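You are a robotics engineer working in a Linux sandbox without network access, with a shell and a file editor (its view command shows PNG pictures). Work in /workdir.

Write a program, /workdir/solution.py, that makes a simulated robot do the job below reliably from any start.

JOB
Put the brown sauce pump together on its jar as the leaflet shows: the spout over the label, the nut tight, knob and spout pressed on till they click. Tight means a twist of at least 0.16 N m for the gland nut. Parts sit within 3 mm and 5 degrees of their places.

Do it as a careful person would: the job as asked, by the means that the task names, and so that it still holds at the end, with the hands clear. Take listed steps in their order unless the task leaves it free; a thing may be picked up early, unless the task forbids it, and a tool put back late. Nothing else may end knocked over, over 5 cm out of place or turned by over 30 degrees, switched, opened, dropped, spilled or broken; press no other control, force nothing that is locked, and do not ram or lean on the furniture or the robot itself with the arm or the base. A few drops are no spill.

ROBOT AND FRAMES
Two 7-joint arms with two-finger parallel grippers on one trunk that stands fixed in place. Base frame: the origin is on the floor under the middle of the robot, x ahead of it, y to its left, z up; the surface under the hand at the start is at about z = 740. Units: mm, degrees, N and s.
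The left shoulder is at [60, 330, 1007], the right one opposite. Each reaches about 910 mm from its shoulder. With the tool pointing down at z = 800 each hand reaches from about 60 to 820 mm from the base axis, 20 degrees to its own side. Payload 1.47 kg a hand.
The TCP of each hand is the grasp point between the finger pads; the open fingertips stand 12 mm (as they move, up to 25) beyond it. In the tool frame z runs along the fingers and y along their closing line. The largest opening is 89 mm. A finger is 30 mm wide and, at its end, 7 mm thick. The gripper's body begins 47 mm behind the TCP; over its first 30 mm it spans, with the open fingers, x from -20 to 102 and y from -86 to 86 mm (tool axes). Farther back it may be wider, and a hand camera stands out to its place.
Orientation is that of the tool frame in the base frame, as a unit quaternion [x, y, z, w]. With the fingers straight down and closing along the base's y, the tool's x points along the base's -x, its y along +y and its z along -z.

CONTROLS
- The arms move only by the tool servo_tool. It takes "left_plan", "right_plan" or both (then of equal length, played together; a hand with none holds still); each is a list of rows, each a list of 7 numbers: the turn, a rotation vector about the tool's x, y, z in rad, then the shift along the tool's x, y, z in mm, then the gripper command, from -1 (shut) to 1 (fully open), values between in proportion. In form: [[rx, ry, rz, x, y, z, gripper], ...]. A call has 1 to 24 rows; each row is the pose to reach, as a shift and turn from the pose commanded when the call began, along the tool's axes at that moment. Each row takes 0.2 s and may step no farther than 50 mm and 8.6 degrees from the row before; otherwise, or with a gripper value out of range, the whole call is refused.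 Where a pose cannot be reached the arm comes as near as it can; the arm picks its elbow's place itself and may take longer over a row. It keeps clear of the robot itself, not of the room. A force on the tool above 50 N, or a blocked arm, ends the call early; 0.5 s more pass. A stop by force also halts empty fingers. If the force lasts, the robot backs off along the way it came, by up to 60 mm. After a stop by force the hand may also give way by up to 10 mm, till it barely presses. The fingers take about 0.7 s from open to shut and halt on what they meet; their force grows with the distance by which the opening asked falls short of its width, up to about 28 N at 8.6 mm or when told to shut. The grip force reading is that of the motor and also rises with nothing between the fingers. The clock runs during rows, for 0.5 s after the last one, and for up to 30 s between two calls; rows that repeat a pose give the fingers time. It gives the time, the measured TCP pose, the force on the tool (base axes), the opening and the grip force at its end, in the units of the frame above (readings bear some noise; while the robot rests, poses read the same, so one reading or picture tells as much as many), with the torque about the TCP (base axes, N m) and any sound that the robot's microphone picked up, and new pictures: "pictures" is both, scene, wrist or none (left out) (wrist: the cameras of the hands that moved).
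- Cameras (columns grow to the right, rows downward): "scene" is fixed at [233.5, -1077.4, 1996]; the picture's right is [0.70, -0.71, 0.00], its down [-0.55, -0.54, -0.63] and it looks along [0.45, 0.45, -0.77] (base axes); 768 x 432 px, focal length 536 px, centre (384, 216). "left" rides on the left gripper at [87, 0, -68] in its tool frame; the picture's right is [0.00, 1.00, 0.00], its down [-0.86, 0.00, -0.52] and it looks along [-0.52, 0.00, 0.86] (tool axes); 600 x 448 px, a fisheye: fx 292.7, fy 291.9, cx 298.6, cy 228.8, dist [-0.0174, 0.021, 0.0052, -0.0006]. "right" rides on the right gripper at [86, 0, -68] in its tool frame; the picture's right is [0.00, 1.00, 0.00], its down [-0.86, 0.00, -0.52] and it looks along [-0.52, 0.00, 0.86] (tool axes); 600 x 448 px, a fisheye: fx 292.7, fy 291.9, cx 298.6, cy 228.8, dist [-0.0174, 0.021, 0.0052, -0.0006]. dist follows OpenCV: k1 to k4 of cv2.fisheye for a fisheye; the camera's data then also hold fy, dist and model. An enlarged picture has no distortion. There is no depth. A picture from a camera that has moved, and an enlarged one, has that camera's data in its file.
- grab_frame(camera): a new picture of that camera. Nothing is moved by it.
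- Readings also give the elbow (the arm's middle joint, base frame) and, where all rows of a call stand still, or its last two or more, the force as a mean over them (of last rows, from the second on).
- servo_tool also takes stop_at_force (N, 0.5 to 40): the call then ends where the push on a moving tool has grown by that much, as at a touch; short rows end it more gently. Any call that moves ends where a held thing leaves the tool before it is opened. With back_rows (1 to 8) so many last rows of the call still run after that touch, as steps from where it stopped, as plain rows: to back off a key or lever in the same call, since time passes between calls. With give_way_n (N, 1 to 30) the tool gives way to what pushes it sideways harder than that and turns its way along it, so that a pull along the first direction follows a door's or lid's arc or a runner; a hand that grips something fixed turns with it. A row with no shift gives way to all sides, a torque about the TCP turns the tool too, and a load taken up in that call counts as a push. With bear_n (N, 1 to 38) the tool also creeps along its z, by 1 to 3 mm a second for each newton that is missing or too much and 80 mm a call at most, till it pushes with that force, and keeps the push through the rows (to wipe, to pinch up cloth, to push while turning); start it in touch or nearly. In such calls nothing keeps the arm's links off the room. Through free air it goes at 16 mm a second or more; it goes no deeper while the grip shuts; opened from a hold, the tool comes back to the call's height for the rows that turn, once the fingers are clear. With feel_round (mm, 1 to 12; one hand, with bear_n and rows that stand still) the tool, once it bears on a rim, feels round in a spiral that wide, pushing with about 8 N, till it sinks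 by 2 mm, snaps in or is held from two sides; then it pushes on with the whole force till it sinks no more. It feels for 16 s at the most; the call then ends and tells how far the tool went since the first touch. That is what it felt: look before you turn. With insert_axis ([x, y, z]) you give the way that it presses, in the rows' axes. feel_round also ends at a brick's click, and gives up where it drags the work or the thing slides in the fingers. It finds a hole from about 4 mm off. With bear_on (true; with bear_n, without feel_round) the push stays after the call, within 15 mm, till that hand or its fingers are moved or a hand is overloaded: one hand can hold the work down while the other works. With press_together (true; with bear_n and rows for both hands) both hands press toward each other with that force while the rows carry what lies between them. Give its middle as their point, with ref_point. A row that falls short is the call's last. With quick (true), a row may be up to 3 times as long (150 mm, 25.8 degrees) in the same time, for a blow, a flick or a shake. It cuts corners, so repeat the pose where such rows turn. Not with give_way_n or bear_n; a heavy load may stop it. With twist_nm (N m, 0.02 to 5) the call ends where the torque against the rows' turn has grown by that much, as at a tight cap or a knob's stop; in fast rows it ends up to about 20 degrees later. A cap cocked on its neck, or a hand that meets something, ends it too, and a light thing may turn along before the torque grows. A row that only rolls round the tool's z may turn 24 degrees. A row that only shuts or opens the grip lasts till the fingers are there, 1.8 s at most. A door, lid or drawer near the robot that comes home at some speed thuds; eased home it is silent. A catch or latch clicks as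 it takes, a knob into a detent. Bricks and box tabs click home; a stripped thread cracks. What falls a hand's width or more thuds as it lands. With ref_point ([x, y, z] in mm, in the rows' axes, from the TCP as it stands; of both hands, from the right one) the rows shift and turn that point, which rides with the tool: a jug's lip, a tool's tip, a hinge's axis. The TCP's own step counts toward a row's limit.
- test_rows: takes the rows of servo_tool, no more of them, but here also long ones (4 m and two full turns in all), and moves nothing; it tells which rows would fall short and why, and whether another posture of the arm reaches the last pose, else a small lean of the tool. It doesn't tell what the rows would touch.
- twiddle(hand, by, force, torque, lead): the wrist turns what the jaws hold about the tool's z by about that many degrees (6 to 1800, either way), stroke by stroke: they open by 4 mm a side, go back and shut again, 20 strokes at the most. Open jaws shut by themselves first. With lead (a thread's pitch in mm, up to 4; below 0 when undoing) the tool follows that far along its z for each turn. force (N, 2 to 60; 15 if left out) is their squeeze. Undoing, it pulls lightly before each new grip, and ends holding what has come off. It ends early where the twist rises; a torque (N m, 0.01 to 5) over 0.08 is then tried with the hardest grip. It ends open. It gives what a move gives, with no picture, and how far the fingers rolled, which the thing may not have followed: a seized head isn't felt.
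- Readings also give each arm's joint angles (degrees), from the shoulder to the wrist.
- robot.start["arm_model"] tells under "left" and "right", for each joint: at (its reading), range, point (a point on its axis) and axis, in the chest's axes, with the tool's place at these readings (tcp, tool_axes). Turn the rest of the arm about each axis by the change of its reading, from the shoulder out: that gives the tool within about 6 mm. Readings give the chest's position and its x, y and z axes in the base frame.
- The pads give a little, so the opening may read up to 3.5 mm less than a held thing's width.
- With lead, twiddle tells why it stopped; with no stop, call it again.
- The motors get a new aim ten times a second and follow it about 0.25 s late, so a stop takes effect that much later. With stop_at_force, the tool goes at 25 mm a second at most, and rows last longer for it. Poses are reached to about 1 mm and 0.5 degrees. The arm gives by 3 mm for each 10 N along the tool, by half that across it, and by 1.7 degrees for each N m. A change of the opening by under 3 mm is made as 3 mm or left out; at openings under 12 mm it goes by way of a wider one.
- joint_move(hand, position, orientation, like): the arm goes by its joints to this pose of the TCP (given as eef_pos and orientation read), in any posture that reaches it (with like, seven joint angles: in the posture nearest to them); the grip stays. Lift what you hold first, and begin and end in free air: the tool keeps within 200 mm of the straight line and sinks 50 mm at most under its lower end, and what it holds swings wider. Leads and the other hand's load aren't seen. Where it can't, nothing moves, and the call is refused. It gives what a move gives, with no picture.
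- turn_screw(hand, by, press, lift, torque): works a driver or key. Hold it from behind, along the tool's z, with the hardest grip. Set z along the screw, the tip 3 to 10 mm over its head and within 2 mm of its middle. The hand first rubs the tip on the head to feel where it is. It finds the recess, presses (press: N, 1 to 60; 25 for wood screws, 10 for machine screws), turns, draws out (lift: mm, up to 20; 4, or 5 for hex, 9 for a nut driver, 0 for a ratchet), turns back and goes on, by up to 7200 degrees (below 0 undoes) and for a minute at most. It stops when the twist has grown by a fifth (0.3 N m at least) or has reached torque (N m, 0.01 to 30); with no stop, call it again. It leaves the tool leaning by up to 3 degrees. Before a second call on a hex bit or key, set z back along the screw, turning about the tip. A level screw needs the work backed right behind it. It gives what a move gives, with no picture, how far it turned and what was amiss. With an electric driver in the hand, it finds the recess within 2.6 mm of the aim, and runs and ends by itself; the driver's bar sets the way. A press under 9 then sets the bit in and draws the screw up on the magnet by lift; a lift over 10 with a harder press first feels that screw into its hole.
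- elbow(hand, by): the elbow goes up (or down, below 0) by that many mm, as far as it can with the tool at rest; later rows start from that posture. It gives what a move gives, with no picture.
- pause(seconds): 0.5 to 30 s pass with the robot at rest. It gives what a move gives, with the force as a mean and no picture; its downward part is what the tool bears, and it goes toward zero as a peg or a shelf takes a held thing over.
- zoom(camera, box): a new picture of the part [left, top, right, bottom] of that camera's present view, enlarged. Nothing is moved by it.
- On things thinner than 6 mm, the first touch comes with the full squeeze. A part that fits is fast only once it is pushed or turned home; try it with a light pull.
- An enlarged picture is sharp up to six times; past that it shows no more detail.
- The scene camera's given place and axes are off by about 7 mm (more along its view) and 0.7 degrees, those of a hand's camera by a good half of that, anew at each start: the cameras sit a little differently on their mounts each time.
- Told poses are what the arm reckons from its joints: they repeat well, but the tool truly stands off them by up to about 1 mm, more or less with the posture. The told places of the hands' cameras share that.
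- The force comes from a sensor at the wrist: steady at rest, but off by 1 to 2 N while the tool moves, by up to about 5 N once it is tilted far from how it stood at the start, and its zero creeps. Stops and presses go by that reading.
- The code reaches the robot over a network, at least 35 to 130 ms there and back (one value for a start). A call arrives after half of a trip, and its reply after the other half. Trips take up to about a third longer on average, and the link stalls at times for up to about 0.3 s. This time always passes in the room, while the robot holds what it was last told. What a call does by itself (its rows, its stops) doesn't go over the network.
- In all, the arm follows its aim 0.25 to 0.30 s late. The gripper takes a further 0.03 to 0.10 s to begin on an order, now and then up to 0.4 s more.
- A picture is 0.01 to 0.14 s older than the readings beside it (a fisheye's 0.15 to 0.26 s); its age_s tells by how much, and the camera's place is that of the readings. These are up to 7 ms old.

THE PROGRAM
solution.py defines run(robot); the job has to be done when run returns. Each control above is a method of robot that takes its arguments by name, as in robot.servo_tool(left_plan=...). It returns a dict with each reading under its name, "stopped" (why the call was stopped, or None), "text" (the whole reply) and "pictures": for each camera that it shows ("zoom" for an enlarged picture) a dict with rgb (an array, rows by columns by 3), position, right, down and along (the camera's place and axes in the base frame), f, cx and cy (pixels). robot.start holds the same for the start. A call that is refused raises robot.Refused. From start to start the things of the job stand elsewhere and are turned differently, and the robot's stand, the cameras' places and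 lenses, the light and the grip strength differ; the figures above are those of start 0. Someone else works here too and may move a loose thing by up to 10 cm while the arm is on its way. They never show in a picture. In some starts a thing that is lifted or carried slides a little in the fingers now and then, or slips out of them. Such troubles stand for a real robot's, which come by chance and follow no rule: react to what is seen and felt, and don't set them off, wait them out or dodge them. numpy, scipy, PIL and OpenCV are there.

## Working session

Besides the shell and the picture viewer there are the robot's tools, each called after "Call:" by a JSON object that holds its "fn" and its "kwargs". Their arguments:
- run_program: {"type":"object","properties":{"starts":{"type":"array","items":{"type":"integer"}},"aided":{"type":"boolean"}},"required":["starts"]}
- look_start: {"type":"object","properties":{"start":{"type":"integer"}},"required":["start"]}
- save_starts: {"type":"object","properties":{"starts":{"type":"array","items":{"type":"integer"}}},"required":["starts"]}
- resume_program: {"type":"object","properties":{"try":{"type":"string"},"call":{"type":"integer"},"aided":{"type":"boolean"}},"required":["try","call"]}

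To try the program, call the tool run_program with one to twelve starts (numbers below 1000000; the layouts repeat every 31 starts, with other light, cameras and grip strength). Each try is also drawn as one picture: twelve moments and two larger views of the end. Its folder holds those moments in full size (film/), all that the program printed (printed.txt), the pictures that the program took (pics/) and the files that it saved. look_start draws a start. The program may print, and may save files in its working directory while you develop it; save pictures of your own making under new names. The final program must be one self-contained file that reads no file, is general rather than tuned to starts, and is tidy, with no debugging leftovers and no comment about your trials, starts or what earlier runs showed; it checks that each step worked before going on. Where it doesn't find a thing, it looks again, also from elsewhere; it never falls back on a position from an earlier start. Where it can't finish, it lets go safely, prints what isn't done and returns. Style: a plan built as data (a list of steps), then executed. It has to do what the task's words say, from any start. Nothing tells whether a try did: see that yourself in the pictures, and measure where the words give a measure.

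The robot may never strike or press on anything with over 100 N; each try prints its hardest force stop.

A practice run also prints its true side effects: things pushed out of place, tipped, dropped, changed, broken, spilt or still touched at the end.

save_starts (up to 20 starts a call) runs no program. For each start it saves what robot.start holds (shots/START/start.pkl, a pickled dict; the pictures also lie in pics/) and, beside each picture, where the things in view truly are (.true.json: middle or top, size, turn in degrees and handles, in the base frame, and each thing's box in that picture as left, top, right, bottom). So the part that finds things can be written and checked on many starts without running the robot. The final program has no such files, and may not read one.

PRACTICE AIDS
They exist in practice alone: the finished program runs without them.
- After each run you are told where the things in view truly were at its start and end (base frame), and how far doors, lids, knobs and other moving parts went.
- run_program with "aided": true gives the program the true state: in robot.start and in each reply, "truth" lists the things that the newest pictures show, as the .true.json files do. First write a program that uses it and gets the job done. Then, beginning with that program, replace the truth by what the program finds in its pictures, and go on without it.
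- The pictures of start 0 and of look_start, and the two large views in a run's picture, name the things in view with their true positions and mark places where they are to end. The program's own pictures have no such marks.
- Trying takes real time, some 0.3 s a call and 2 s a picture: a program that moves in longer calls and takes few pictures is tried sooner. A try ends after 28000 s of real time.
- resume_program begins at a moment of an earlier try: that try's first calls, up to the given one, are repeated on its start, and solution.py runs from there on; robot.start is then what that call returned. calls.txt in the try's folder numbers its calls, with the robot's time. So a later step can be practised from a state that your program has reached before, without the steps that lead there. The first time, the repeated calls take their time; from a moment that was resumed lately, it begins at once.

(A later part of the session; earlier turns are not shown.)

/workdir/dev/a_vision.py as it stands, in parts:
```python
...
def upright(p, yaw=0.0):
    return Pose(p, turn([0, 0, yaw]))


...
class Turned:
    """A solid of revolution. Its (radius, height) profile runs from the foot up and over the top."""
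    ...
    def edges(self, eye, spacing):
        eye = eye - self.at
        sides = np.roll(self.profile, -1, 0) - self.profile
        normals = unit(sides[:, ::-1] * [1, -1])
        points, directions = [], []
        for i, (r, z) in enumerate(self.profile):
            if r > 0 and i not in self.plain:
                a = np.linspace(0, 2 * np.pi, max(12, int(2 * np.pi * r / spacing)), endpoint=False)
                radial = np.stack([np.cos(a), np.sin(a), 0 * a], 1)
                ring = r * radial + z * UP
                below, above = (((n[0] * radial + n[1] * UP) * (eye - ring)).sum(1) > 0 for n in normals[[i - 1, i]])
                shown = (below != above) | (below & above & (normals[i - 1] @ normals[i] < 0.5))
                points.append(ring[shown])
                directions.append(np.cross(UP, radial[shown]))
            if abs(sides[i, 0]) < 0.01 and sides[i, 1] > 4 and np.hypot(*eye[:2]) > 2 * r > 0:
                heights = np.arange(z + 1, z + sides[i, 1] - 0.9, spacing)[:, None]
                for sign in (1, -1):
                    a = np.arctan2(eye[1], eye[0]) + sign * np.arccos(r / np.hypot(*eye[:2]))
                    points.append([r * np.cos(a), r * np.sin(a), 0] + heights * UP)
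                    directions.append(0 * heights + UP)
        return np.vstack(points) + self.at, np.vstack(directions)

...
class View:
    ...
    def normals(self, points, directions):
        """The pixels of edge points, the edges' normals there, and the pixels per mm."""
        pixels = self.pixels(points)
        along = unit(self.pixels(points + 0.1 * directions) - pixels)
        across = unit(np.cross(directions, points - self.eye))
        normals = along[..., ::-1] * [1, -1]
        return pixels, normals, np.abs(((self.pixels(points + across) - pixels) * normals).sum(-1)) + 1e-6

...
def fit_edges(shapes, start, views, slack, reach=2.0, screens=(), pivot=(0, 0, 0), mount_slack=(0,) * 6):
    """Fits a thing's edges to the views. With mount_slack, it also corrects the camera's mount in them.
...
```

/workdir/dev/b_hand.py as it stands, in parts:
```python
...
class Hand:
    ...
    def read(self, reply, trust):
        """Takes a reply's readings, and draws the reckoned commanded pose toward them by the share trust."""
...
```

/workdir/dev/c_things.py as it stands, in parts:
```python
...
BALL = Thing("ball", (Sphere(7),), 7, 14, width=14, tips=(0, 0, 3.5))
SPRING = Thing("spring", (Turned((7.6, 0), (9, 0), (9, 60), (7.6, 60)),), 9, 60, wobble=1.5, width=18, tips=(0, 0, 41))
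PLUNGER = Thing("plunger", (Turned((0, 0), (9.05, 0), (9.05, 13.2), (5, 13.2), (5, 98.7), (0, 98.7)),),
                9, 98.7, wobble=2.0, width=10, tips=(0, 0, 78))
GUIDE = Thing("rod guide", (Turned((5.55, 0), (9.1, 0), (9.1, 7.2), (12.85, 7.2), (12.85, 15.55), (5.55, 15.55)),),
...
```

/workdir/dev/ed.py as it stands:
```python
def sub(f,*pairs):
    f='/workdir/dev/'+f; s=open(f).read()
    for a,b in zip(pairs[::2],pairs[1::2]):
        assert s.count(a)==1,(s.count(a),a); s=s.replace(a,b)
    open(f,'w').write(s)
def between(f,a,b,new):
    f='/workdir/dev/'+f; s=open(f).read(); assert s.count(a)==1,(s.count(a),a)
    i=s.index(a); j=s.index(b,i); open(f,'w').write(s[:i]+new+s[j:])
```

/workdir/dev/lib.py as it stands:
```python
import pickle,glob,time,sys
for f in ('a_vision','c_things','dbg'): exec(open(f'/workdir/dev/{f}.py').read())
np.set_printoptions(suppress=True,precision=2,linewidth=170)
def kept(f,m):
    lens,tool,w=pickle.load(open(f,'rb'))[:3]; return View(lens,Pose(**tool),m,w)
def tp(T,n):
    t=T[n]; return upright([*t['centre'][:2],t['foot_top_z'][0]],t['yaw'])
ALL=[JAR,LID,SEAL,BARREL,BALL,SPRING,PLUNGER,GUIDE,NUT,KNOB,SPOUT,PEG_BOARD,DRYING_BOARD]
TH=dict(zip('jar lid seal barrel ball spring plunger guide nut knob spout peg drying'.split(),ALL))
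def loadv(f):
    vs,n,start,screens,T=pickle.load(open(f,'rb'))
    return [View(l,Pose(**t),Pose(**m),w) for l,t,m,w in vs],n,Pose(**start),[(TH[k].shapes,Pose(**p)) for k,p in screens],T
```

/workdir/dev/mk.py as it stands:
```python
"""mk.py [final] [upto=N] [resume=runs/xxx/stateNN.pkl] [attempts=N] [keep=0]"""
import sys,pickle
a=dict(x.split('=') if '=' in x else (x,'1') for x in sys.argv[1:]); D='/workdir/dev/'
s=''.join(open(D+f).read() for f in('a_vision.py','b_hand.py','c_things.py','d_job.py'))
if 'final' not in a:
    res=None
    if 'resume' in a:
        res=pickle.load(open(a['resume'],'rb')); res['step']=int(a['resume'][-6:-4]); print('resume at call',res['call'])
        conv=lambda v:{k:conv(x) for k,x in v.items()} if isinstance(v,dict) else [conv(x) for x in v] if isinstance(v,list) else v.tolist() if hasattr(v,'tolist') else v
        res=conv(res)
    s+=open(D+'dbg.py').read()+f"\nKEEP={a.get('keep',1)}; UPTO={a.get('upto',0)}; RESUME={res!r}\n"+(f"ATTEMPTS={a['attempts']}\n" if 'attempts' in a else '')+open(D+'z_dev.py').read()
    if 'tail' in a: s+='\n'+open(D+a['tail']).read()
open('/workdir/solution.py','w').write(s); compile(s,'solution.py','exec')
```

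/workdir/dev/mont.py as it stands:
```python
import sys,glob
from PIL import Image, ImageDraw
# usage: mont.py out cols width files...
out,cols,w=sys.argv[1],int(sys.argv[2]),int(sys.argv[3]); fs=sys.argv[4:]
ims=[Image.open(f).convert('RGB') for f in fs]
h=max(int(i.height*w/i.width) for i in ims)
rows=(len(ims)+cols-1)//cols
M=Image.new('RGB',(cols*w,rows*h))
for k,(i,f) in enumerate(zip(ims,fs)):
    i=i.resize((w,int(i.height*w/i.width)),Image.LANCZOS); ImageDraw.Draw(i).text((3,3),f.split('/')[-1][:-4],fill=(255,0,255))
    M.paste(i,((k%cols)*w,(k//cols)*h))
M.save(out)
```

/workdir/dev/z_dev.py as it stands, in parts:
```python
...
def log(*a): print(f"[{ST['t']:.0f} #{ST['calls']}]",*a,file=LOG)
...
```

View /tmp/m.png

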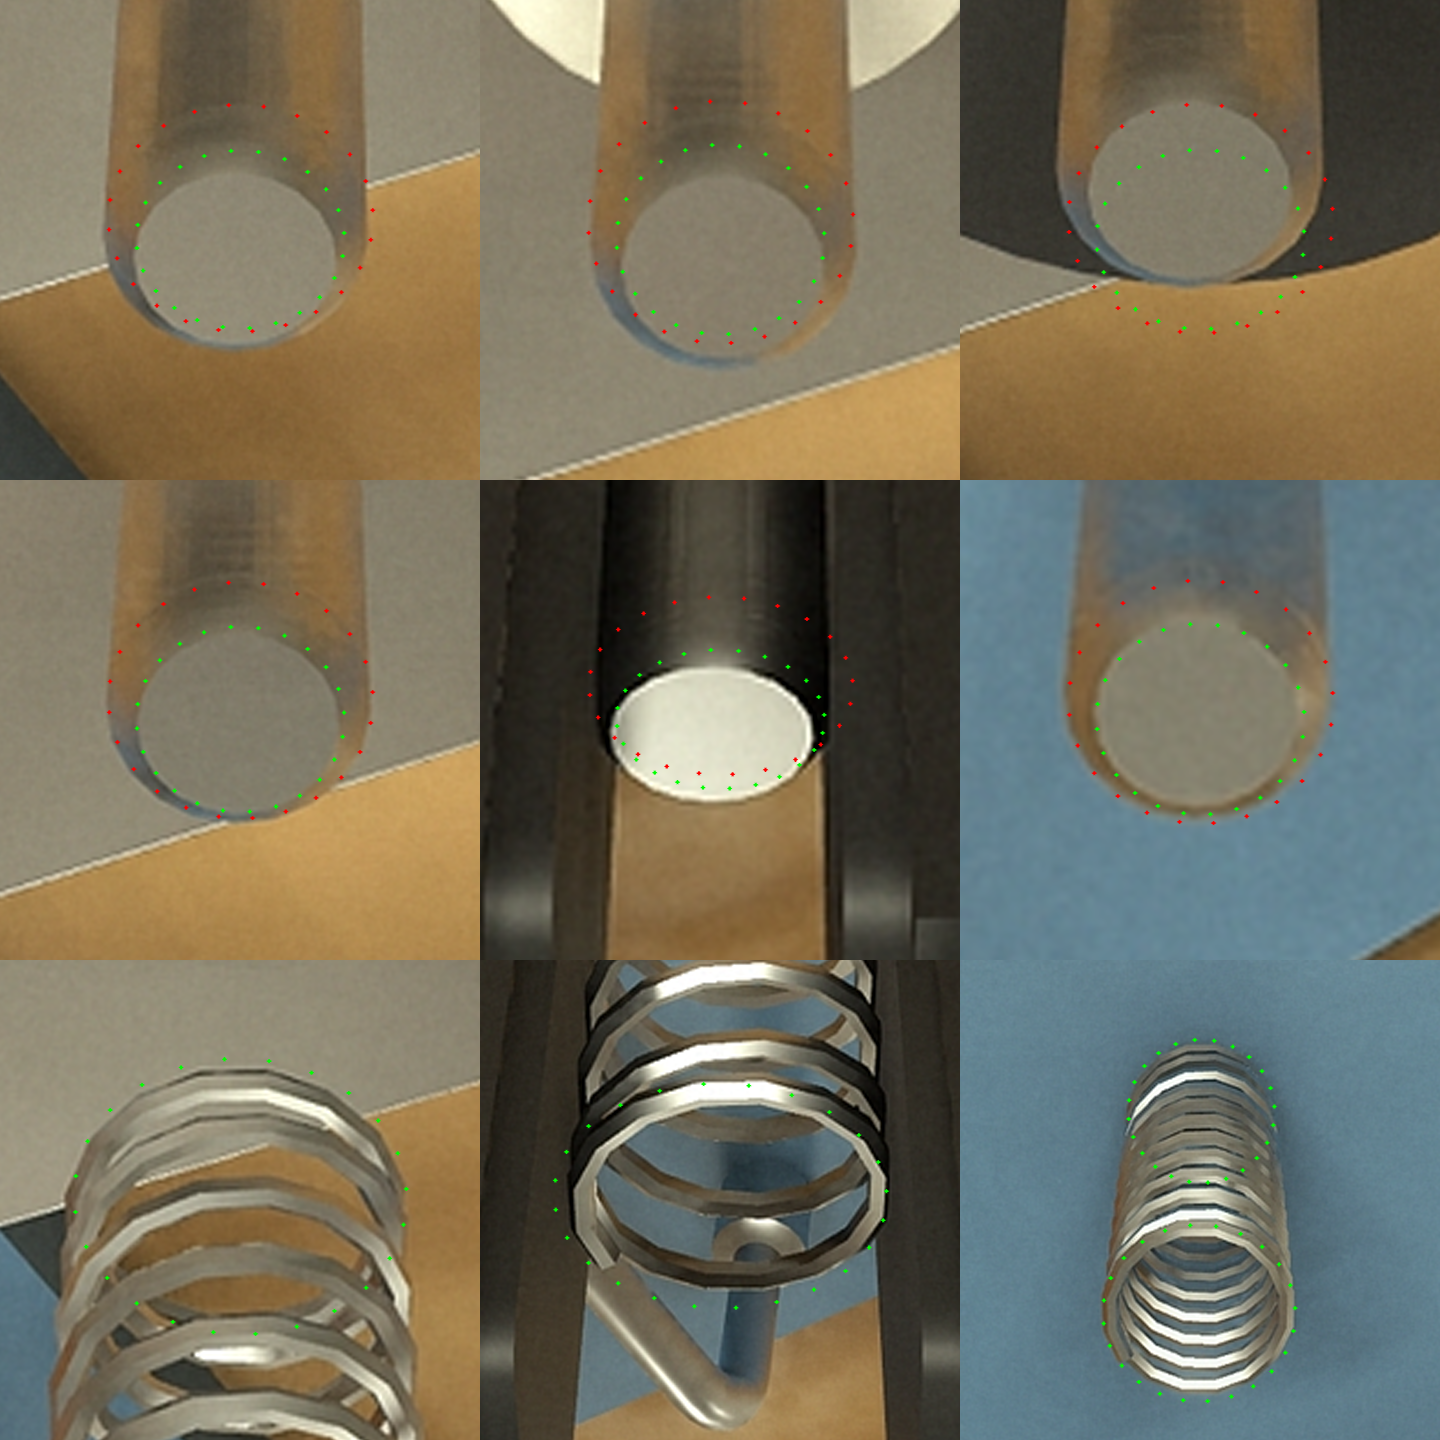

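```bash
cd /workdir/dev; python3 - <<'EOF'
from ed import *
sub('a_vision.py',"normals[i - 1] @ normals[i] < 0.5","normals[i - 1] @ normals[i] < 0.65")
sub('c_things.py',"Turned((7.6, 0), (9, 0), (9, 60), (7.6, 60)),), 9, 60, wobble=1.5,","Turned((7.3, 1), (8.8, 1), (8.8, 59), (7.3, 59)),), 9, 60,",
"(5, 98.7), (0, 98.7)),),\n                9, 98.7,","(5, 97.4), (3.8, 99), (0, 99)),),\n                9, 99,")
s=open('d_job.py').read().replace('98.7','99').replace('62.7','63'); open('d_job.py','w').write(s)
EOF
cat > t8.py <<'EOF'
exec(open('/workdir/dev/lib.py').read())
D='/workdir/runs/024_start0/'
for f in ('v022_plunger_confirm','v026_plunger_see_host','v032_plunger_see_host','v038_plunger_see_host'):
    (v,),n,st,sc,T=loadv(D+f+'.pkl'); st=upright(st.p)
    for reach in (1.6,2.5,4):
        r=fit_edges(PLUNGER.shapes,st,[v],[0.03,0.03,0,2,2,0],reach,sc); print(f,reach,'%.2f'%r.support,r.pose([0,0,99]),st.p)
for f in ('v014_spring_recognise',):
    (v,),n,st,sc,T=loadv(D+f+'.pkl'); r=fit_edges(SPRING.shapes,upright(st.p),[v],[2,2,0,0,0,0],1.6,sc); print(r.support,r.pose.p)
EOF
python3 t8.py
cat > sm.py <<'EOF'
"""short summary of the logs of a run number"""
import sys,glob,re
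for d in sorted(glob.glob(f'/workdir/runs/{sys.argv[1]}_start*'),key=lambda d:int(d.split('start')[1])):
    print('#####',d.split('/')[-1]); step=''; touches=0; o=[]
    for l in open(d+'/log.txt'):
        t,l=l.rstrip().split('] ',1); t+=']'; s=l.strip()
        if s.startswith('=='): step=s[3:]; touches=0
        elif s.startswith('. touch'):
            touches+=1
            if len(s.split(']')[-1])>3: print(t,step,'|',s[:170])
        elif s.startswith('enter'): o.append(f"{step.split()[2] if step.split()[1]=='the' else step}:{touches}"); touches=0
        elif s.startswith(('!!','Traceback','END')) or 'Error' in s: print(t,step,'|',s[:170])
        elif s.startswith('WORLD'):
            n=s.split()[1]
            if n not in step and not(n=='jar' and 'jar' in step): print(t,step,'|',s[:150])
        elif s.startswith('. ') and not re.search(r"heard: (thud|snap)'\]|twiddle|torque grew",s): print(t,step,'|',s[:260])
    print('   touches',' '.join(o))
EOF
sed -i 's/for l in open(d+.\/log.txt.):/for l in (x for x in open(d+"\/log.txt") if x[0]=="[" or "Error" in x and not print(x)):/; s/t,l=l.rstrip().split(.] .,1)/t,l=(l.rstrip().split("] ",1)+[""])[:2]/' sm.py; python3 mk.py attempts=3
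```

```text
v022_plunger_confirm 1.6 0.92 [418.05  34.53 923.56] [418.05  34.67 824.56]
v022_plunger_confirm 2.5 0.92 [418.05  34.53 923.56] [418.05  34.67 824.56]
v022_plunger_confirm 4 0.92 [418.05  34.53 923.56] [418.05  34.67 824.56]
v026_plunger_see_host 1.6 0.92 [418.07  34.56 923.39] [418.07  34.66 824.39]
v026_plunger_see_host 2.5 0.92 [418.08  34.56 923.39] [418.07  34.66 824.39]
v026_plunger_see_host 4 0.92 [418.08  34.56 923.39] [418.07  34.66 824.39]
v032_plunger_see_host 1.6 0.95 [417.97  34.74 923.28] [417.95  34.69 824.28]
v032_plunger_see_host 2.5 0.97 [417.97  34.74 923.28] [417.95  34.69 824.28]
v032_plunger_see_host 4 0.95 [417.97  34.74 923.28] [417.95  34.69 824.28]
v038_plunger_see_host 1.6 0.92 [417.18  35.28 923.74] [417.99  35.36 824.74]
v038_plunger_see_host 2.5 0.92 [417.18  35.28 923.74] [417.99  35.36 824.74]
v038_plunger_see_host 4 0.92 [417.19  35.28 923.74] [417.99  35.36 824.74]
0.8679245283018868 [ 593.45 -182.68  760.  ]
```

Call:
{"fn": "run_program", "kwargs": {"starts": [1,2,3,4,5,6], "aided": true}}

```text
start 1: the program crashed; ended at 73 s after 59 calls; force stops 0; side effects: none; picture: runs/025_start1/film.png
truly, at the start (base frame, mm): brown sauce jar middle [544.0, 160.0, 787.0], turned 84.0 degrees; sauce pump lid middle [609.0, 362.0, 774.0], turned -114.0 degrees; barrel seal middle [487.0, -17.0, 765.0], turned -81.0 degrees; pump barrel middle [442.0, 483.0, 797.0], turned 52.0 degrees; valve ball middle [473.0, 389.0, 774.0], turned -114.0 degrees; pump spring middle [605.0, -124.0, 790.0], turned -81.0 degrees; pump plunger middle [694.0, -110.0, 795.0], turned -81.0 degrees; rod guide middle [498.0, -86.0, 768.0], turned -81.0 degrees; gland nut middle [564.0, -24.0, 780.0], turned -81.0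 degrees; plunger knob middle [514.0, -152.0, 774.0], turned -81.0 degrees; pump spout middle [651.0, -5.0, 784.0], turned -81.0 degrees; blue peg board middle [597.0, -70.0, 761.0], turned -81.0 degrees
truly, at the end (base frame, mm): brown sauce jar middle [544.0, 160.0, 787.0], turned 84.0 degrees; sauce pump lid middle [609.0, 362.0, 774.0], turned -114.0 degrees; barrel seal middle [487.0, -17.0, 765.0], turned -81.0 degrees; pump barrel middle [442.0, 483.0, 797.0], turned 52.0 degrees; valve ball middle [473.0, 389.0, 774.0], turned -114.0 degrees; pump spring middle [605.0, -124.0, 790.0], turned -81.0 degrees; pump plunger middle [694.0, -110.0, 795.0], turned -81.0 degrees; rod guide middle [498.0, -86.0, 768.0], turned -81.0 degrees; gland nut middle [564.0, -24.0, 780.0], turned -81.0 degrees; plunger knob middle [514.0, -152.0, 774.0], turned -81.0 degrees; pump spout middle [651.0, -5.0, 784.0], turned -81.0 degrees; blue drying board middle [576.0, 399.0, 754.0], turned -114.0 degrees; blue peg board middle [597.0, -70.0, 761.0], turned -81.0 degrees; sauce pump leaflet middle [906.0, 261.0, 873.0], turned -92.0 degrees
Traceback (most recent call last):
  File "solution.py", line 1184, in run
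    _run(robot)
    ~~~~^^^^^^^
  File "solution.py", line 1061, in run
    action(job, *arguments)
    ~~~~~~^^^^^^^^^^^^^^^^^
  File "solution.py", line 1169, in wrapped
    try: action(job,*a)
         ~~~~~~^^^^^^^^
  File "solution.py", line 826, in bring_jar
    self.slide_jar(route, [spin])
    ~~~~~~~~~~~~~~^^^^^^^^^^^^^^^
  File "solution.py", line 1145, in g
    r=f(s,*a,**k); log('  ',name,after(s,r,*a) if after else r); return r
  File "solution.py", line 798, in slide_jar
    self.close_on(hand, JAR, jar * grip, 40)
    ~~~~~~~~~~~~~^^^^^^^^^^^^^^^^^^^^^^^^^^^
  File "solution.py", line 1145, in g
    r=f(s,*a,**k); log('  ',name,after(s,r,*a) if after else r); return r
  File "solution.py", line 856, in close_on
    if not hand.move(hand.within_reach(grip.shifted(UP * height)), grip.shifted(2 * UP), step=5, stop_at_force=5):
           ~~~~~~~~~^^^^^^^^^^^^^^^^^^^^^^^^^^^^^^^^^^^^^^^^^^^^^^^^^^^^^^^^^^^^^^^^^^^^^^^^^^^^^^^^^^^^^^^^^^^^^
  File "solution.py", line 474, in move
    stopped = self.play(poses, **options)["stopped"]
              ~~~~~~~~~^^^^^^^^^^^^^^^^^^
  File "solution.py", line 456, in play
    reply = self.robot.servo_tool(**{self.name + "_plan": rows}, **options)
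  File "solution.py", line 1114, in f
    rep=getattr(s.r,name)(**k); ST['calls']+=1; s.take(rep)
Refused: row 1 steps farther than a row can; nothing moved

start 2: the program ran to its end; ended at 671 s after 494 calls; force stops 0; side effects: none; picture: runs/025_start2/film.png
truly, at the start (base frame, mm): brown sauce jar middle [648.0, 131.0, 787.0], turned 171.0 degrees; sauce pump lid middle [674.0, 333.0, 774.0], turned -91.0 degrees; barrel seal middle [521.0, -121.0, 765.0], turned -87.0 degrees; pump barrel middle [502.0, 480.0, 797.0], turned 62.0 degrees; valve ball middle [538.0, 306.0, 774.0], turned -91.0 degrees; pump spring middle [628.0, -241.0, 790.0], turned -87.0 degrees; pump plunger middle [718.0, -236.0, 795.0], turned -87.0 degrees; rod guide middle [525.0, -191.0, 768.0], turned -87.0 degrees; gland nut middle [597.0, -137.0, 780.0], turned -87.0 degrees; plunger knob middle [534.0, -259.0, 774.0], turned -87.0 degrees; pump spout middle [685.0, -127.0, 784.0], turned -87.0 degrees; blue peg board middle [625.0, -186.0, 761.0], turned -87.0 degrees; blue drying board middle [629.0, 354.0, 754.0], turned -91.0 degrees
truly, at the end (base frame, mm): brown sauce jar middle [396.0, 34.0, 787.0], turned -91.0 degrees; sauce pump lid middle [396.0, 35.0, 841.0], turned -89.0 degrees; barrel seal middle [418.0, 35.0, 852.0], turned -90.0 degrees; pump barrel middle [419.0, 35.0, 815.0], turned 64.0 degrees; valve ball middle [419.0, 35.0, 770.0], turned -142.0 degrees; pump plunger middle [419.0, 35.0, 873.0], turned -90.0 degrees; gland nut middle [418.0, 35.0, 867.0], turned -87.0 degrees; plunger knob middle [419.0, 35.0, 925.0], turned -86.0 degrees; pump spout middle [325.0, 33.0, 878.0], turned -88.0 degrees; blue drying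 board middle [629.0, 354.0, 754.0], turned -91.0 degrees; blue peg board middle [625.0, -186.0, 761.0], turned -87.0 degrees
stand the plunger on the spring: the plunger has slipped out of the fingers
The pump is put together.

start 3: the program ran to its end; ended at 634 s after 445 calls; force stops 0; side effects: none; picture: runs/025_start3/film.png
truly, at the start (base frame, mm): brown sauce jar middle [671.0, 82.0, 787.0], turned -102.0 degrees; sauce pump lid middle [705.0, 330.0, 774.0], turned -90.0 degrees; barrel seal middle [516.0, -92.0, 765.0], turned -93.0 degrees; pump barrel middle [467.0, 352.0, 797.0], turned -116.0 degrees; valve ball middle [570.0, 300.0, 774.0], turned -90.0 degrees; pump spring middle [610.0, -221.0, 790.0], turned -93.0 degrees; pump plunger middle [700.0, -225.0, 795.0], turned -93.0 degrees; rod guide middle [513.0, -162.0, 768.0], turned -93.0 degrees; gland nut middle [590.0, -115.0, 780.0], turned -93.0 degrees; plunger knob middle [515.0, -230.0, 774.0], turned -93.0 degrees; pump spout middle [679.0, -114.0, 784.0], turned -93.0 degrees; blue peg board middle [613.0, -166.0, 761.0], turned -93.0 degrees
truly, at the end (base frame, mm): brown sauce jar middle [393.0, 35.0, 787.0], turned -89.0 degrees; sauce pump lid middle [393.0, 37.0, 841.0], turned -90.0 degrees; barrel seal middle [415.0, 36.0, 852.0], turned -93.0 degrees; pump barrel middle [415.0, 36.0, 815.0], turned -116.0 degrees; valve ball middle [415.0, 36.0, 770.0], turned -89.0 degrees; pump spring middle [415.0, 36.0, 794.0], turned -88.0 degrees; pump plunger middle [416.0, 37.0, 873.0], turned -93.0 degrees; rod guide middle [415.0, 37.0, 874.0], turned -89.0 degrees; gland nut middle [415.0, 37.0, 867.0], turned -92.0 degrees; plunger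 knob middle [416.0, 37.0, 925.0], turned -93.0 degrees; pump spout middle [321.0, 36.0, 878.0], turned -89.0 degrees; blue drying board middle [660.0, 350.0, 754.0], turned -90.0 degrees; blue peg board middle [613.0, -166.0, 761.0], turned -93.0 degrees
The pump is put together.

start 4: the program ran to its end; ended at 110 s after 101 calls; force stops 0; side effects: none; picture: runs/025_start4/film.png
truly, at the start (base frame, mm): brown sauce jar middle [682.0, -28.0, 787.0], turned 95.0 degrees; sauce pump lid middle [705.0, 230.0, 774.0], turned -90.0 degrees; barrel seal middle [520.0, -154.0, 765.0], turned -88.0 degrees; pump barrel middle [376.0, 303.0, 797.0], turned 0.0 degrees; valve ball middle [570.0, 200.0, 774.0], turned -90.0 degrees; pump spring middle [625.0, -275.0, 790.0], turned -88.0 degrees; pump plunger middle [715.0, -271.0, 795.0], turned -88.0 degrees; rod guide middle [523.0, -224.0, 768.0], turned -88.0 degrees; gland nut middle [596.0, -171.0, 780.0], turned -88.0 degrees; plunger knob middle [531.0, -291.0, 774.0], turned -88.0 degrees; pump spout middle [684.0, -162.0, 784.0], turned -88.0 degrees; blue peg board middle [623.0, -220.0, 761.0], turned -88.0 degrees; blue drying board middle [660.0, 250.0, 754.0], turned -90.0 degrees
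truly, at the end (base frame, mm): brown sauce jar middle [682.0, -28.0, 787.0], turned 95.0 degrees; sauce pump lid middle [705.0, 230.0, 774.0], turned -90.0 degrees; barrel seal middle [520.0, -154.0, 765.0], turned -88.0 degrees; pump barrel middle [376.0, 303.0, 797.0], turned 0.0 degrees; valve ball middle [570.0, 200.0, 774.0], turned -90.0 degrees; pump spring middle [625.0, -275.0, 790.0], turned -88.0 degrees; pump plunger middle [715.0, -271.0, 795.0], turned -88.0 degrees; rod guide middle [523.0, -224.0, 768.0], turned -88.0 degrees; gland nut middle [596.0, -171.0, 780.0], turned -88.0 degrees; plunger knob middle [531.0, -291.0, 774.0], turned -88.0 degrees; pump spout middle [684.0, -162.0, 784.0], turned -88.0 degrees; blue drying board middle [660.0, 250.0, 754.0], turned -90.0 degrees; blue peg board middle [623.0, -220.0, 761.0], turned -88.0 degrees
true the left camera: the barrel is not to be seen
true the left camera: the barrel is not to be seen
true the left camera: the barrel is not to be seen
Not done: true the left camera; true the right camera; stand the jar ready; lay the lid on the jar; put the seal in the neck; hang the barrel in the seal; drop the ball in the barrel; put the spring in the barrel; stand the plunger on the spring; slide the guide down the rod; set the nut on the neck; tighten the nut; press the knob on; press the spout in; take the hands away

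start 5: the program ran to its end; ended at 642 s after 449 calls; force stops 0; side effects: none; picture: runs/025_start5/film.png
truly, at the start (base frame, mm): brown sauce jar middle [649.0, -72.0, 787.0], turned 88.0 degrees; sauce pump lid middle [717.0, 170.0, 774.0], turned -71.0 degrees; barrel seal middle [564.0, -215.0, 765.0], turned -84.0 degrees; pump barrel middle [502.0, 249.0, 797.0], turned -52.0 degrees; valve ball middle [598.0, 99.0, 774.0], turned -71.0 degrees; pump spring middle [677.0, -328.0, 790.0], turned -84.0 degrees; pump plunger middle [766.0, -319.0, 795.0], turned -84.0 degrees; rod guide middle [571.0, -285.0, 768.0], turned -84.0 degrees; gland nut middle [641.0, -227.0, 780.0], turned -84.0 degrees; plunger knob middle [584.0, -352.0, 774.0], turned -84.0 degrees; pump spout middle [728.0, -212.0, 784.0], turned -84.0 degrees; blue drying board middle [668.0, 175.0, 754.0], turned -71.0 degrees; blue peg board middle [671.0, -274.0, 761.0], turned -84.0 degrees
truly, at the end (base frame, mm): brown sauce jar middle [395.0, 38.0, 787.0], turned -90.0 degrees; sauce pump lid middle [396.0, 39.0, 841.0], turned -90.0 degrees; barrel seal middle [417.0, 39.0, 852.0], turned -87.0 degrees; pump barrel middle [416.0, 39.0, 815.0], turned -54.0 degrees; valve ball middle [416.0, 39.0, 770.0], turned -28.0 degrees; pump spring middle [417.0, 39.0, 794.0], turned -107.0 degrees; pump plunger middle [417.0, 39.0, 873.0], turned -89.0 degrees; rod guide middle [417.0, 39.0, 874.0], turned -81.0 degrees; gland nut middle [418.0, 39.0, 867.0], turned -86.0 degrees; plunger knob middle [417.0, 39.0, 925.0], turned -84.0 degrees; pump spout middle [324.0, 38.0, 878.0], turned -90.0 degrees; blue peg board middle [671.0, -274.0, 761.0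], turned -84.0 degrees; blue drying board middle [668.0, 175.0, 754.0], turned -71.0 degrees
The pump is put together.

start 6: the program ran to its end; ended at 110 s after 101 calls; force stops 0; side effects: none; picture: runs/025_start6/film.png
truly, at the start (base frame, mm): brown sauce jar middle [554.0, 128.0, 787.0], turned 5.0 degrees; sauce pump lid middle [622.0, 316.0, 774.0], turned -97.0 degrees; barrel seal middle [486.0, -43.0, 765.0], turned -90.0 degrees; pump barrel middle [382.0, 401.0, 797.0], turned 178.0 degrees; valve ball middle [484.0, 302.0, 774.0], turned -97.0 degrees; pump spring middle [586.0, -168.0, 790.0], turned -90.0 degrees; pump plunger middle [676.0, -169.0, 795.0], turned -90.0 degrees; rod guide middle [486.0, -113.0, 768.0], turned -90.0 degrees; gland nut middle [561.0, -63.0, 780.0], turned -90.0 degrees; plunger knob middle [491.0, -181.0, 774.0], turned -90.0 degrees; pump spout middle [650.0, -59.0, 784.0], turned -90.0 degrees; blue peg board middle [586.0, -113.0, 761.0], turned -90.0 degrees; blue drying board middle [579.0, 341.0, 754.0], turned -97.0 degrees
truly, at the end (base frame, mm): brown sauce jar middle [554.0, 128.0, 787.0], turned 5.0 degrees; sauce pump lid middle [622.0, 316.0, 774.0], turned -97.0 degrees; barrel seal middle [486.0, -43.0, 765.0], turned -90.0 degrees; pump barrel middle [382.0, 401.0, 797.0], turned 178.0 degrees; valve ball middle [484.0, 302.0, 774.0], turned -97.0 degrees; pump spring middle [586.0, -168.0, 790.0], turned -90.0 degrees; pump plunger middle [676.0, -169.0, 795.0], turned -90.0 degrees; rod guide middle [486.0, -113.0, 768.0], turned -90.0 degrees; gland nut middle [561.0, -63.0, 780.0], turned -90.0 degrees; plunger knob middle [491.0, -181.0, 774.0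], turned -90.0 degrees; pump spout middle [650.0, -59.0, 784.0], turned -90.0 degrees; blue drying board middle [579.0, 341.0, 754.0], turned -97.0 degrees; sauce pump leaflet middle [856.0, 90.0, 873.0], turned -92.0 degrees; blue peg board middle [586.0, -113.0, 761.0], turned -90.0 degrees
true the left camera: the barrel is not to be seen
true the left camera: the barrel is not to be seen
true the left camera: the barrel is not to be seen
Not done: true the left camera; true the right camera; stand the jar ready; lay the lid on the jar; put the seal in the neck; hang the barrel in the seal; drop the ball in the barrel; put the spring in the barrel; stand the plunger on the spring; slide the guide down the rod; set the nut on the neck; tighten the nut; press the knob on; press the spout in; take the hands away
```

```bash
cd /workdir; python3 dev/sm.py 025
```

```text
##### 025_start1
[30 #18] true the left camera | . servo_tool {} p [403.6, 469.6, 935.3] F [-0.3, -0.4, 0.1] Tz 0.0 w 88.9 |  ['left hand out of reach, approached as far as the arm can: row 9 (row 9: joint 2, 7 at its end (1 is at the shoulder); short by 5.0 mm and 7.0 degrees)']
[32 #21] true the left camera | . servo_tool {} p [403.2, 469.9, 936.4] F [0.0, -0.1, -0.1] Tz 0.01 w 88.9 |  ['left hand out of reach, approached as far as the arm can: row 1 (row 1: joint 2, 7 at its end (1 is at the shoulder); short by 5.0 mm and 8.0 degrees)']
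[34 #24] true the left camera | . servo_tool {} p [402.3, 469.7, 937.6] F [-0.1, -0.1, 0.1] Tz 0.0 w 88.9 |  ['left hand out of reach, approached as far as the arm can: row 1 (row 1: joint 2, 7 at its end (1 is at the shoulder); short by 5.0 mm and 8.0 degrees)']
[72 #56] stand the jar ready | . servo_tool {} p [564.0, 166.5, 915.2] F [0.0, -0.3, 0.2] Tz 0.0 w 29.7 |  ['left hand out of reach, approached as far as the arm can: row 2 (row 2: joint 7 at its end (1 is at the shoulder); short by 2.0 mm and 5.0 degrees)']
[73 #57] stand the jar ready | . servo_tool {'stop_at_force': 5} p [564.0, 166.6, 915.2] F [-0.1, -0.1, 0.0] Tz 0.01 w 29.7 |  ['left hand out of reach, approached as far as the arm can: row 1 (row 1: joint 7 at its end (1 is at the shoulder); short by 4.0 mm and 8.0 degrees)']
[73 #57] stand the jar ready | Traceback (most recent call last):
   touches 
##### 025_start2
[359 #281] stand the plunger on the spring | . servo_tool {} p [717.9, -235.6, 879.1] F [-0.1, -0.1, -0.1] Tz 0.0 w 0.0 | stopped in row 4 (right hand): the held thing left the tool; the commanded pose is now the measured one []
[359 #281] stand the plunger on the spring | !! SETBACK the plunger has slipped out of the fingers
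[671 #494] take the hands away | END
   touches lid:0 seal:0 barrel:0 ball:0 spring:2 plunger:0 guide:0 guide:0 nut:0 knob:0 spout:0
##### 025_start3
[634 #445] take the hands away | END
   touches lid:1 seal:0 barrel:0 ball:0 spring:0 plunger:0 guide:0 guide:2 nut:0 knob:0 spout:0
##### 025_start4
[48 #38] true the left camera | !! SETBACK the barrel is not to be seen
[78 #69] true the left camera | !! SETBACK the barrel is not to be seen
[109 #100] true the left camera | !! SETBACK the barrel is not to be seen
[109 #101] true the left camera | END
   touches 
##### 025_start5
[642 #449] take the hands away | END
   touches lid:0 seal:0 barrel:0 ball:0 spring:0 plunger:2 guide:0 guide:0 nut:0 knob:0 spout:0
##### 025_start6
[48 #38] true the left camera | !! SETBACK the barrel is not to be seen
[79 #69] true the left camera | !! SETBACK the barrel is not to be seen
[110 #100] true the left camera | !! SETBACK the barrel is not to be seen
[110 #101] true the left camera | END
   touches 
```

```bash
cd /workdir/runs; for s in 4 6; do head -14 025_start$s/log.txt | cut -c1-200 | grep -i barrel; done; sed -n '/== stand the plunger/,/== slide/p' 025_start2/log.txt | cut -c1-220 | grep -v "see_held\|see_host"; head -30 025_start1/log.txt | cut -c1-150 | tail -22; python3 ../dev/mont.py /tmp/m.png 2 600 025_start4/pics/003_left.png 025_start6/pics/00[34]_left.png; python3 -c "
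import pickle
s=pickle.load(open('/workdir/shots/1/start.pkl','rb'))
print(s.keys()); print(s['arm_model']['left']); print(s['left_joint angles'] if 'left_joint angles' in s else '')"
```

```text
[6 #6]    sweep barrel 230 0.4s [('0.22', [368.0, 305.0, 740.0], 0)] TRUE [376.0, 303.0] z[740.0, 855.0] yaw 0.0 tilt 0
[20 #11]    sweep barrel 20 0.1s [('0.24', [372.0, 304.0, 740.0], 0), ('0.20', [376.0, 302.0, 740.0], 0)] TRUE [376.0, 303.0] z[740.0, 855.0] yaw 0.0 tilt 0
[20 #11]    v1 recognise barrel sup 0.38 n 338 p [372.7 304.5 740. ] yaw -0.0 d [0.2 0.5 0. ] [0. 0. 0.] TRUE [376.0, 303.0] z[740.0, 855.0] yaw 0.0 tilt 0
[20 #11]    v1 recognise barrel sup 0.23 n 337 p [374.8 302.2 740. ] yaw -0.0 d [-0.7  0.2  0. ] [0. 0. 0.] TRUE [376.0, 303.0] z[740.0, 855.0] yaw 0.0 tilt 0
[23 #14]    sweep barrel 140 0.4s [('0.44', [374.0, 304.0, 740.0], 0), ('0.22', [379.0, 303.0, 740.0], 0)] TRUE [376.0, 303.0] z[740.0, 855.0] yaw 0.0 tilt 0
[26 #17]    v2 recognise barrel sup 0.41 n 334 p [372.2 304.3 740. ] yaw -0.0 d [-0.3 -0.1  0. ] [0. 0. 0.] TRUE [376.0, 303.0] z[740.0, 855.0] yaw 0.0 tilt 0
[26 #17]    v2 recognise barrel sup 0.26 n 336 p [374.4 302.5 740. ] yaw -0.0 d [-1.2  0.1  0. ] [0. 0. 0.] TRUE [376.0, 303.0] z[740.0, 855.0] yaw 0.0 tilt 0
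[29 #20]    v3 recognise barrel sup 0.36 n 332 p [372.  303.7 740. ] yaw -0.0 d [0.1 0.1 0. ] [0. 0. 0.] TRUE [376.0, 303.0] z[740.0, 855.0] yaw 0.0 tilt 0
[6 #6]    sweep barrel 230 0.4s [('0.37', [385.0, 397.0, 740.0], 0)] TRUE [382.0, 401.0] z[740.0, 855.0] yaw 178.0 tilt 0
[19 #11]    v1 recognise barrel sup 0.43 n 334 p [383.3 400.  740. ] yaw -0.0 d [0.3 0.3 0. ] [0. 0. 0.] TRUE [382.0, 401.0] z[740.0, 855.0] yaw 178.0 tilt 0
[19 #11]    v1 recognise barrel sup 0.22 n 337 p [385.1 396.8 740. ] yaw -0.0 d [0.1 0.1 0. ] [0. 0. 0.] TRUE [382.0, 401.0] z[740.0, 855.0] yaw 178.0 tilt 0
[22 #14]    sweep barrel 140 0.4s [('0.44', [383.0, 399.0, 740.0], 0), ('0.20', [377.0, 397.0, 740.0], 0)] TRUE [382.0, 401.0] z[740.0, 855.0] yaw 178.0 tilt 0
[26 #17]    v2 recognise barrel sup 0.45 n 336 p [383.1 400.1 740. ] yaw -0.0 d [-0.4  0.   0. ] [0. 0. 0.] TRUE [382.0, 401.0] z[740.0, 855.0] yaw 178.0 tilt 0
[26 #17]    v2 recognise barrel sup 0.23 n 338 p [384.6 402.5 740. ] yaw -0.0 d [ 0.  -0.6  0. ] [0. 0. 0.] TRUE [382.0, 401.0] z[740.0, 855.0] yaw 178.0 tilt 0
[28 #20]    v3 recognise barrel sup 0.50 n 341 p [382.5 400.2 740. ] yaw -0.0 d [ 0.3 -0.1  0. ] [0. 0. 0.] TRUE [382.0, 401.0] z[740.0, 855.0] yaw 178.0 tilt 0
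[28 #20]    v3 recognise barrel sup 0.31 n 337 p [380.  396.4 740. ] yaw -0.0 d [-0.2  0.2  0. ] [0. 0. 0.] TRUE [382.0, 401.0] z[740.0, 855.0] yaw 178.0 tilt 0
[342 #267] == stand the plunger on the spring
[347 #270]    v33 recognise plunger sup 0.85 n 209 p [ 717.1 -235.3  746. ] yaw -87.0 d [-0.3  0.2  0. ] [ 0.2  0.2 -0. ] TRUE [718.0, -236.0] z[746.0, 845.0] yaw -87.0 tilt 0
[347 #270]    v33 recognise plunger sup 0.70 n 209 p [ 720.4 -236.2  746. ] yaw -87.0 d [-0.   0.3  0. ] [-0.6 -2.4 -0. ] TRUE [718.0, -236.0] z[746.0, 845.0] yaw -87.0 tilt 0
[358 #280]    open_to 0 -> w 10.1 sq 27.8 p [ 716.9 -235.   849.3] F [ 0.1 -0.2 -0.2]
[358 #280]    close_on right plunger w 10.1 yaw -20 lean 0 reach 50 err [-0.6  0.6 -0.1] F [ 0.1 -0.2 -0.2]
[359 #281]      . servo_tool {} p [717.9, -235.6, 879.1] F [-0.1, -0.1, -0.1] Tz 0.0 w 0.0 | stopped in row 4 (right hand): the held thing left the tool; the commanded pose is now the measured one []
[359 #281] !! SETBACK the plunger has slipped out of the fingers
[359 #282] == stand the plunger on the spring
[362 #285]    v34 recognise plunger sup 0.85 n 210 p [ 718.8 -235.3  740. ] yaw -0.0 d [-1.1  0.3  0. ] [0.4 0.9 0. ] TRUE [718.0, -235.0] z[746.0, 845.0] yaw -91.0 tilt 0
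[362 #285]    v34 recognise plunger sup 0.56 n 210 p [ 721.9 -236.7  740. ] yaw -0.0 d [-1.  -0.1  0. ] [-0.4 -0.8  0. ] TRUE [718.0, -235.0] z[746.0, 845.0] yaw -91.0 tilt 0
[373 #295]    open_to 0 -> w 9.7 sq 28.0 p [ 720.5 -236.3  843.3] F [-0.7 -0.9  0.4]
[373 #295]    close_on right plunger w 9.7 yaw -20 lean 1 reach 45 err [-0.  -0.2 -0. ] F [-0.7 -0.9  0.4]
[380 #301]    v36 recognise lid sup 0.87 n 338 p [395.1  33.3 828. ] yaw -90.0 d [-0.1 -0.4 -0.3] [ 0.   0.  -0.2] TRUE [396.0, 34.0] z[827.0, 855.0] yaw -90.0 tilt 0
[380 #301]    v36 recognise lid sup 0.34 n 374 p [394.7  37.7 829.6] yaw -83.3 d [ 0.9 -0.5  1.3] [0.  0.  0.4] TRUE [396.0, 34.0] z[827.0, 855.0] yaw -90.0 tilt 0
[391 #312]    enter probe [0. 0. 0.] mouth [417.9  33.6 873.8] foot [417.8  33.8 866.4] F [ 0.1  0.1 -0.8]
[394 #313]    let_go foot [417.4  33.8 824.1] F [ 0.1 -0.2  0.7]
[396 #314]    open_to 28 -> w 27.7 sq 0.2 p [419.7  32.9 920.3] F [0.  0.  0.1]
[399 #318]    v38 confirm plunger sup 0.92 n 126 p [417.4  33.8 825.1] yaw -90.0 d [-0.5  0.2 -0. ] [0.  0.1 0. ] TRUE [419.0, 34.0] z[824.0, 923.0] yaw -91.0 tilt 0
[399 #319]   WORLD plunger [718.0, -235.0] z[746.0, 845.0] yaw -91.0 tilt 0 -> [419.0, 34.0] z[824.0, 923.0] yaw -91.0 tilt 0
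[399 #319] == slide the guide down the rod
[22 #11]    v1 recognise barrel sup 0.33 n 333 p [440.  481.2 740. ] yaw -0.0 d [-0.1  0.2  0. ] [0. 0. 0.] TRUE [442.0, 483.0] z[740.0, 855.0] yaw 52
[30 #18]      . servo_tool {} p [403.6, 469.6, 935.3] F [-0.3, -0.4, 0.1] Tz 0.0 w 88.9 |  ['left hand out of reach, approached as far as the arm can:
[32 #21]      . servo_tool {} p [403.2, 469.9, 936.4] F [0.0, -0.1, -0.1] Tz 0.01 w 88.9 |  ['left hand out of reach, approached as far as the arm can
[34 #24]      . servo_tool {} p [402.3, 469.7, 937.6] F [-0.1, -0.1, 0.1] Tz 0.0 w 88.9 |  ['left hand out of reach, approached as far as the arm can:
[35 #26]    v2 true_camera barrel sup 0.88 n 1597 p [441.5 483.7 740. ] yaw -0.0 d [ 0.8 -0.4  0. ] [0. 0. 0.] TRUE [442.0, 483.0] z[740.0, 855.0] yaw
[35 #27] == true the right camera
[41 #31]    v3 recognise guide sup 1.00 n 117 p [503.3 -84.6 760. ] yaw -81.0 d [-0.6  0.   0. ] [0. 0. 0.] TRUE [498.0, -86.0] z[760.0, 776.0] yaw -8
[41 #31]    v3 recognise guide sup 0.36 n 118 p [501.2 -83.9 760. ] yaw -81.0 d [ 0.3 -0.2  0. ] [0. 0. 0.] TRUE [498.0, -86.0] z[760.0, 776.0] yaw -8
[57 #46]    v4 true_camera guide sup 0.97 n 609 p [497.7 -85.7 760. ] yaw -81.0 d [ 0.1 -0.1  0. ] [0. 0. 0.] TRUE [498.0, -86.0] z[760.0, 776.0] yaw 
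[57 #47] == stand the jar ready
[68 #52]    v5 recognise jar sup 0.74 n 227 p [545.  160.3 739.9] yaw 84.0 d [-0.5  0.8 -0.1] [0. 0. 1.] TRUE [544.0, 160.0] z[740.0, 835.0] yaw 84.0 
[68 #52]    v5 recognise jar sup 0.62 n 226 p [540.3 160.4 740.7] yaw 84.0 d [-0.7 -0.6  0.7] [0. 0. 1.] TRUE [544.0, 160.0] z[740.0, 835.0] yaw 84.0 
[71 #55]    v6 recognise jar sup 0.71 n 212 p [545.  160.3 739.5] yaw -96.0 d [ 0.  -0.1 -0.4] [ 0.   0.  -0.1] TRUE [544.0, 160.0] z[740.0, 835.0] ya
[71 #55]    v6 recognise jar sup 0.61 n 215 p [544.6 155.6 740.7] yaw -96.0 d [ 1.1 -0.2  0.8] [ 0.  0. -0.] TRUE [544.0, 160.0] z[740.0, 835.0] yaw 8
[72 #56]      . servo_tool {} p [564.0, 166.5, 915.2] F [0.0, -0.3, 0.2] Tz 0.0 w 29.7 |  ['left hand out of reach, approached as far as the arm can: 
[73 #57]      . servo_tool {'stop_at_force': 5} p [564.0, 166.6, 915.2] F [-0.1, -0.1, 0.0] Tz 0.01 w 29.7 |  ['left hand out of reach, approached as 
[73 #57] Traceback (most recent call last):
  File "solution.py", line 1169, in wrapped
    try: action(job,*a)
         ~~~~~~^^^^^^^^
  File "solution.py", line 826, in bring_jar
    self.slide_jar(route, [spin])
dict_keys(['stopped', 'text', 'time', 'left_eef_pos', 'left_orientation', 'left_force', 'left_wrist_torque', 'left_grip_width', 'left_grip_force', 'left_joint angles', 'left_elbow', 'right_eef_pos', 'right_orientation', 'right_force', 'right_wrist_torque', 'right_grip_width', 'right_grip_force', 'right_joint angles', 'right_elbow', 'chest position', 'chest axes', 'pictures', 'arm_model'])
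{'at': [-31.2, -15.82, -17.56, 122.06, -4.86, 73.27, 133.41], 'range': [[-175.0, 175.0], [-116.0, 118.0], [-175.0, 175.0], [-3.0, 181.0], [-175.0, 175.0], [-95.0, 178.0], [-175.0, 175.0]], 'point': [[60.0, 330.0, 0.0], [60.0, 330.0, 0.0], [-8.3, 288.6, 281.9], [24.7, 327.1, 295.5], [260.0, 586.5, 269.9], [260.0, 586.5, 269.9], [312.0, 641.6, 172.7]], 'axis': [[0.0, 0.0, -1.0], [-0.5181, 0.8553, 0.0], [0.2332, 0.1412, -0.9621], [-0.7422, 0.6651, -0.0822], [-0.6563, -0.6964, 0.2905], [-0.728, 0.6856, -0.0012], [0.001, 0.0029, 1.0]], 'slides': [False, False, False, False, False, False, False], 'tcp': [311.8, 641.1, 22.9], 'tool_axes': [[-1.0, -0.0022, 0.001], [-0.0022, 1.0, -0.0029], [-0.001, -0.0029, -1.0]]}
[-31.2, -15.8, -17.6, 122.1, -4.9, 73.3, 133.4]
```

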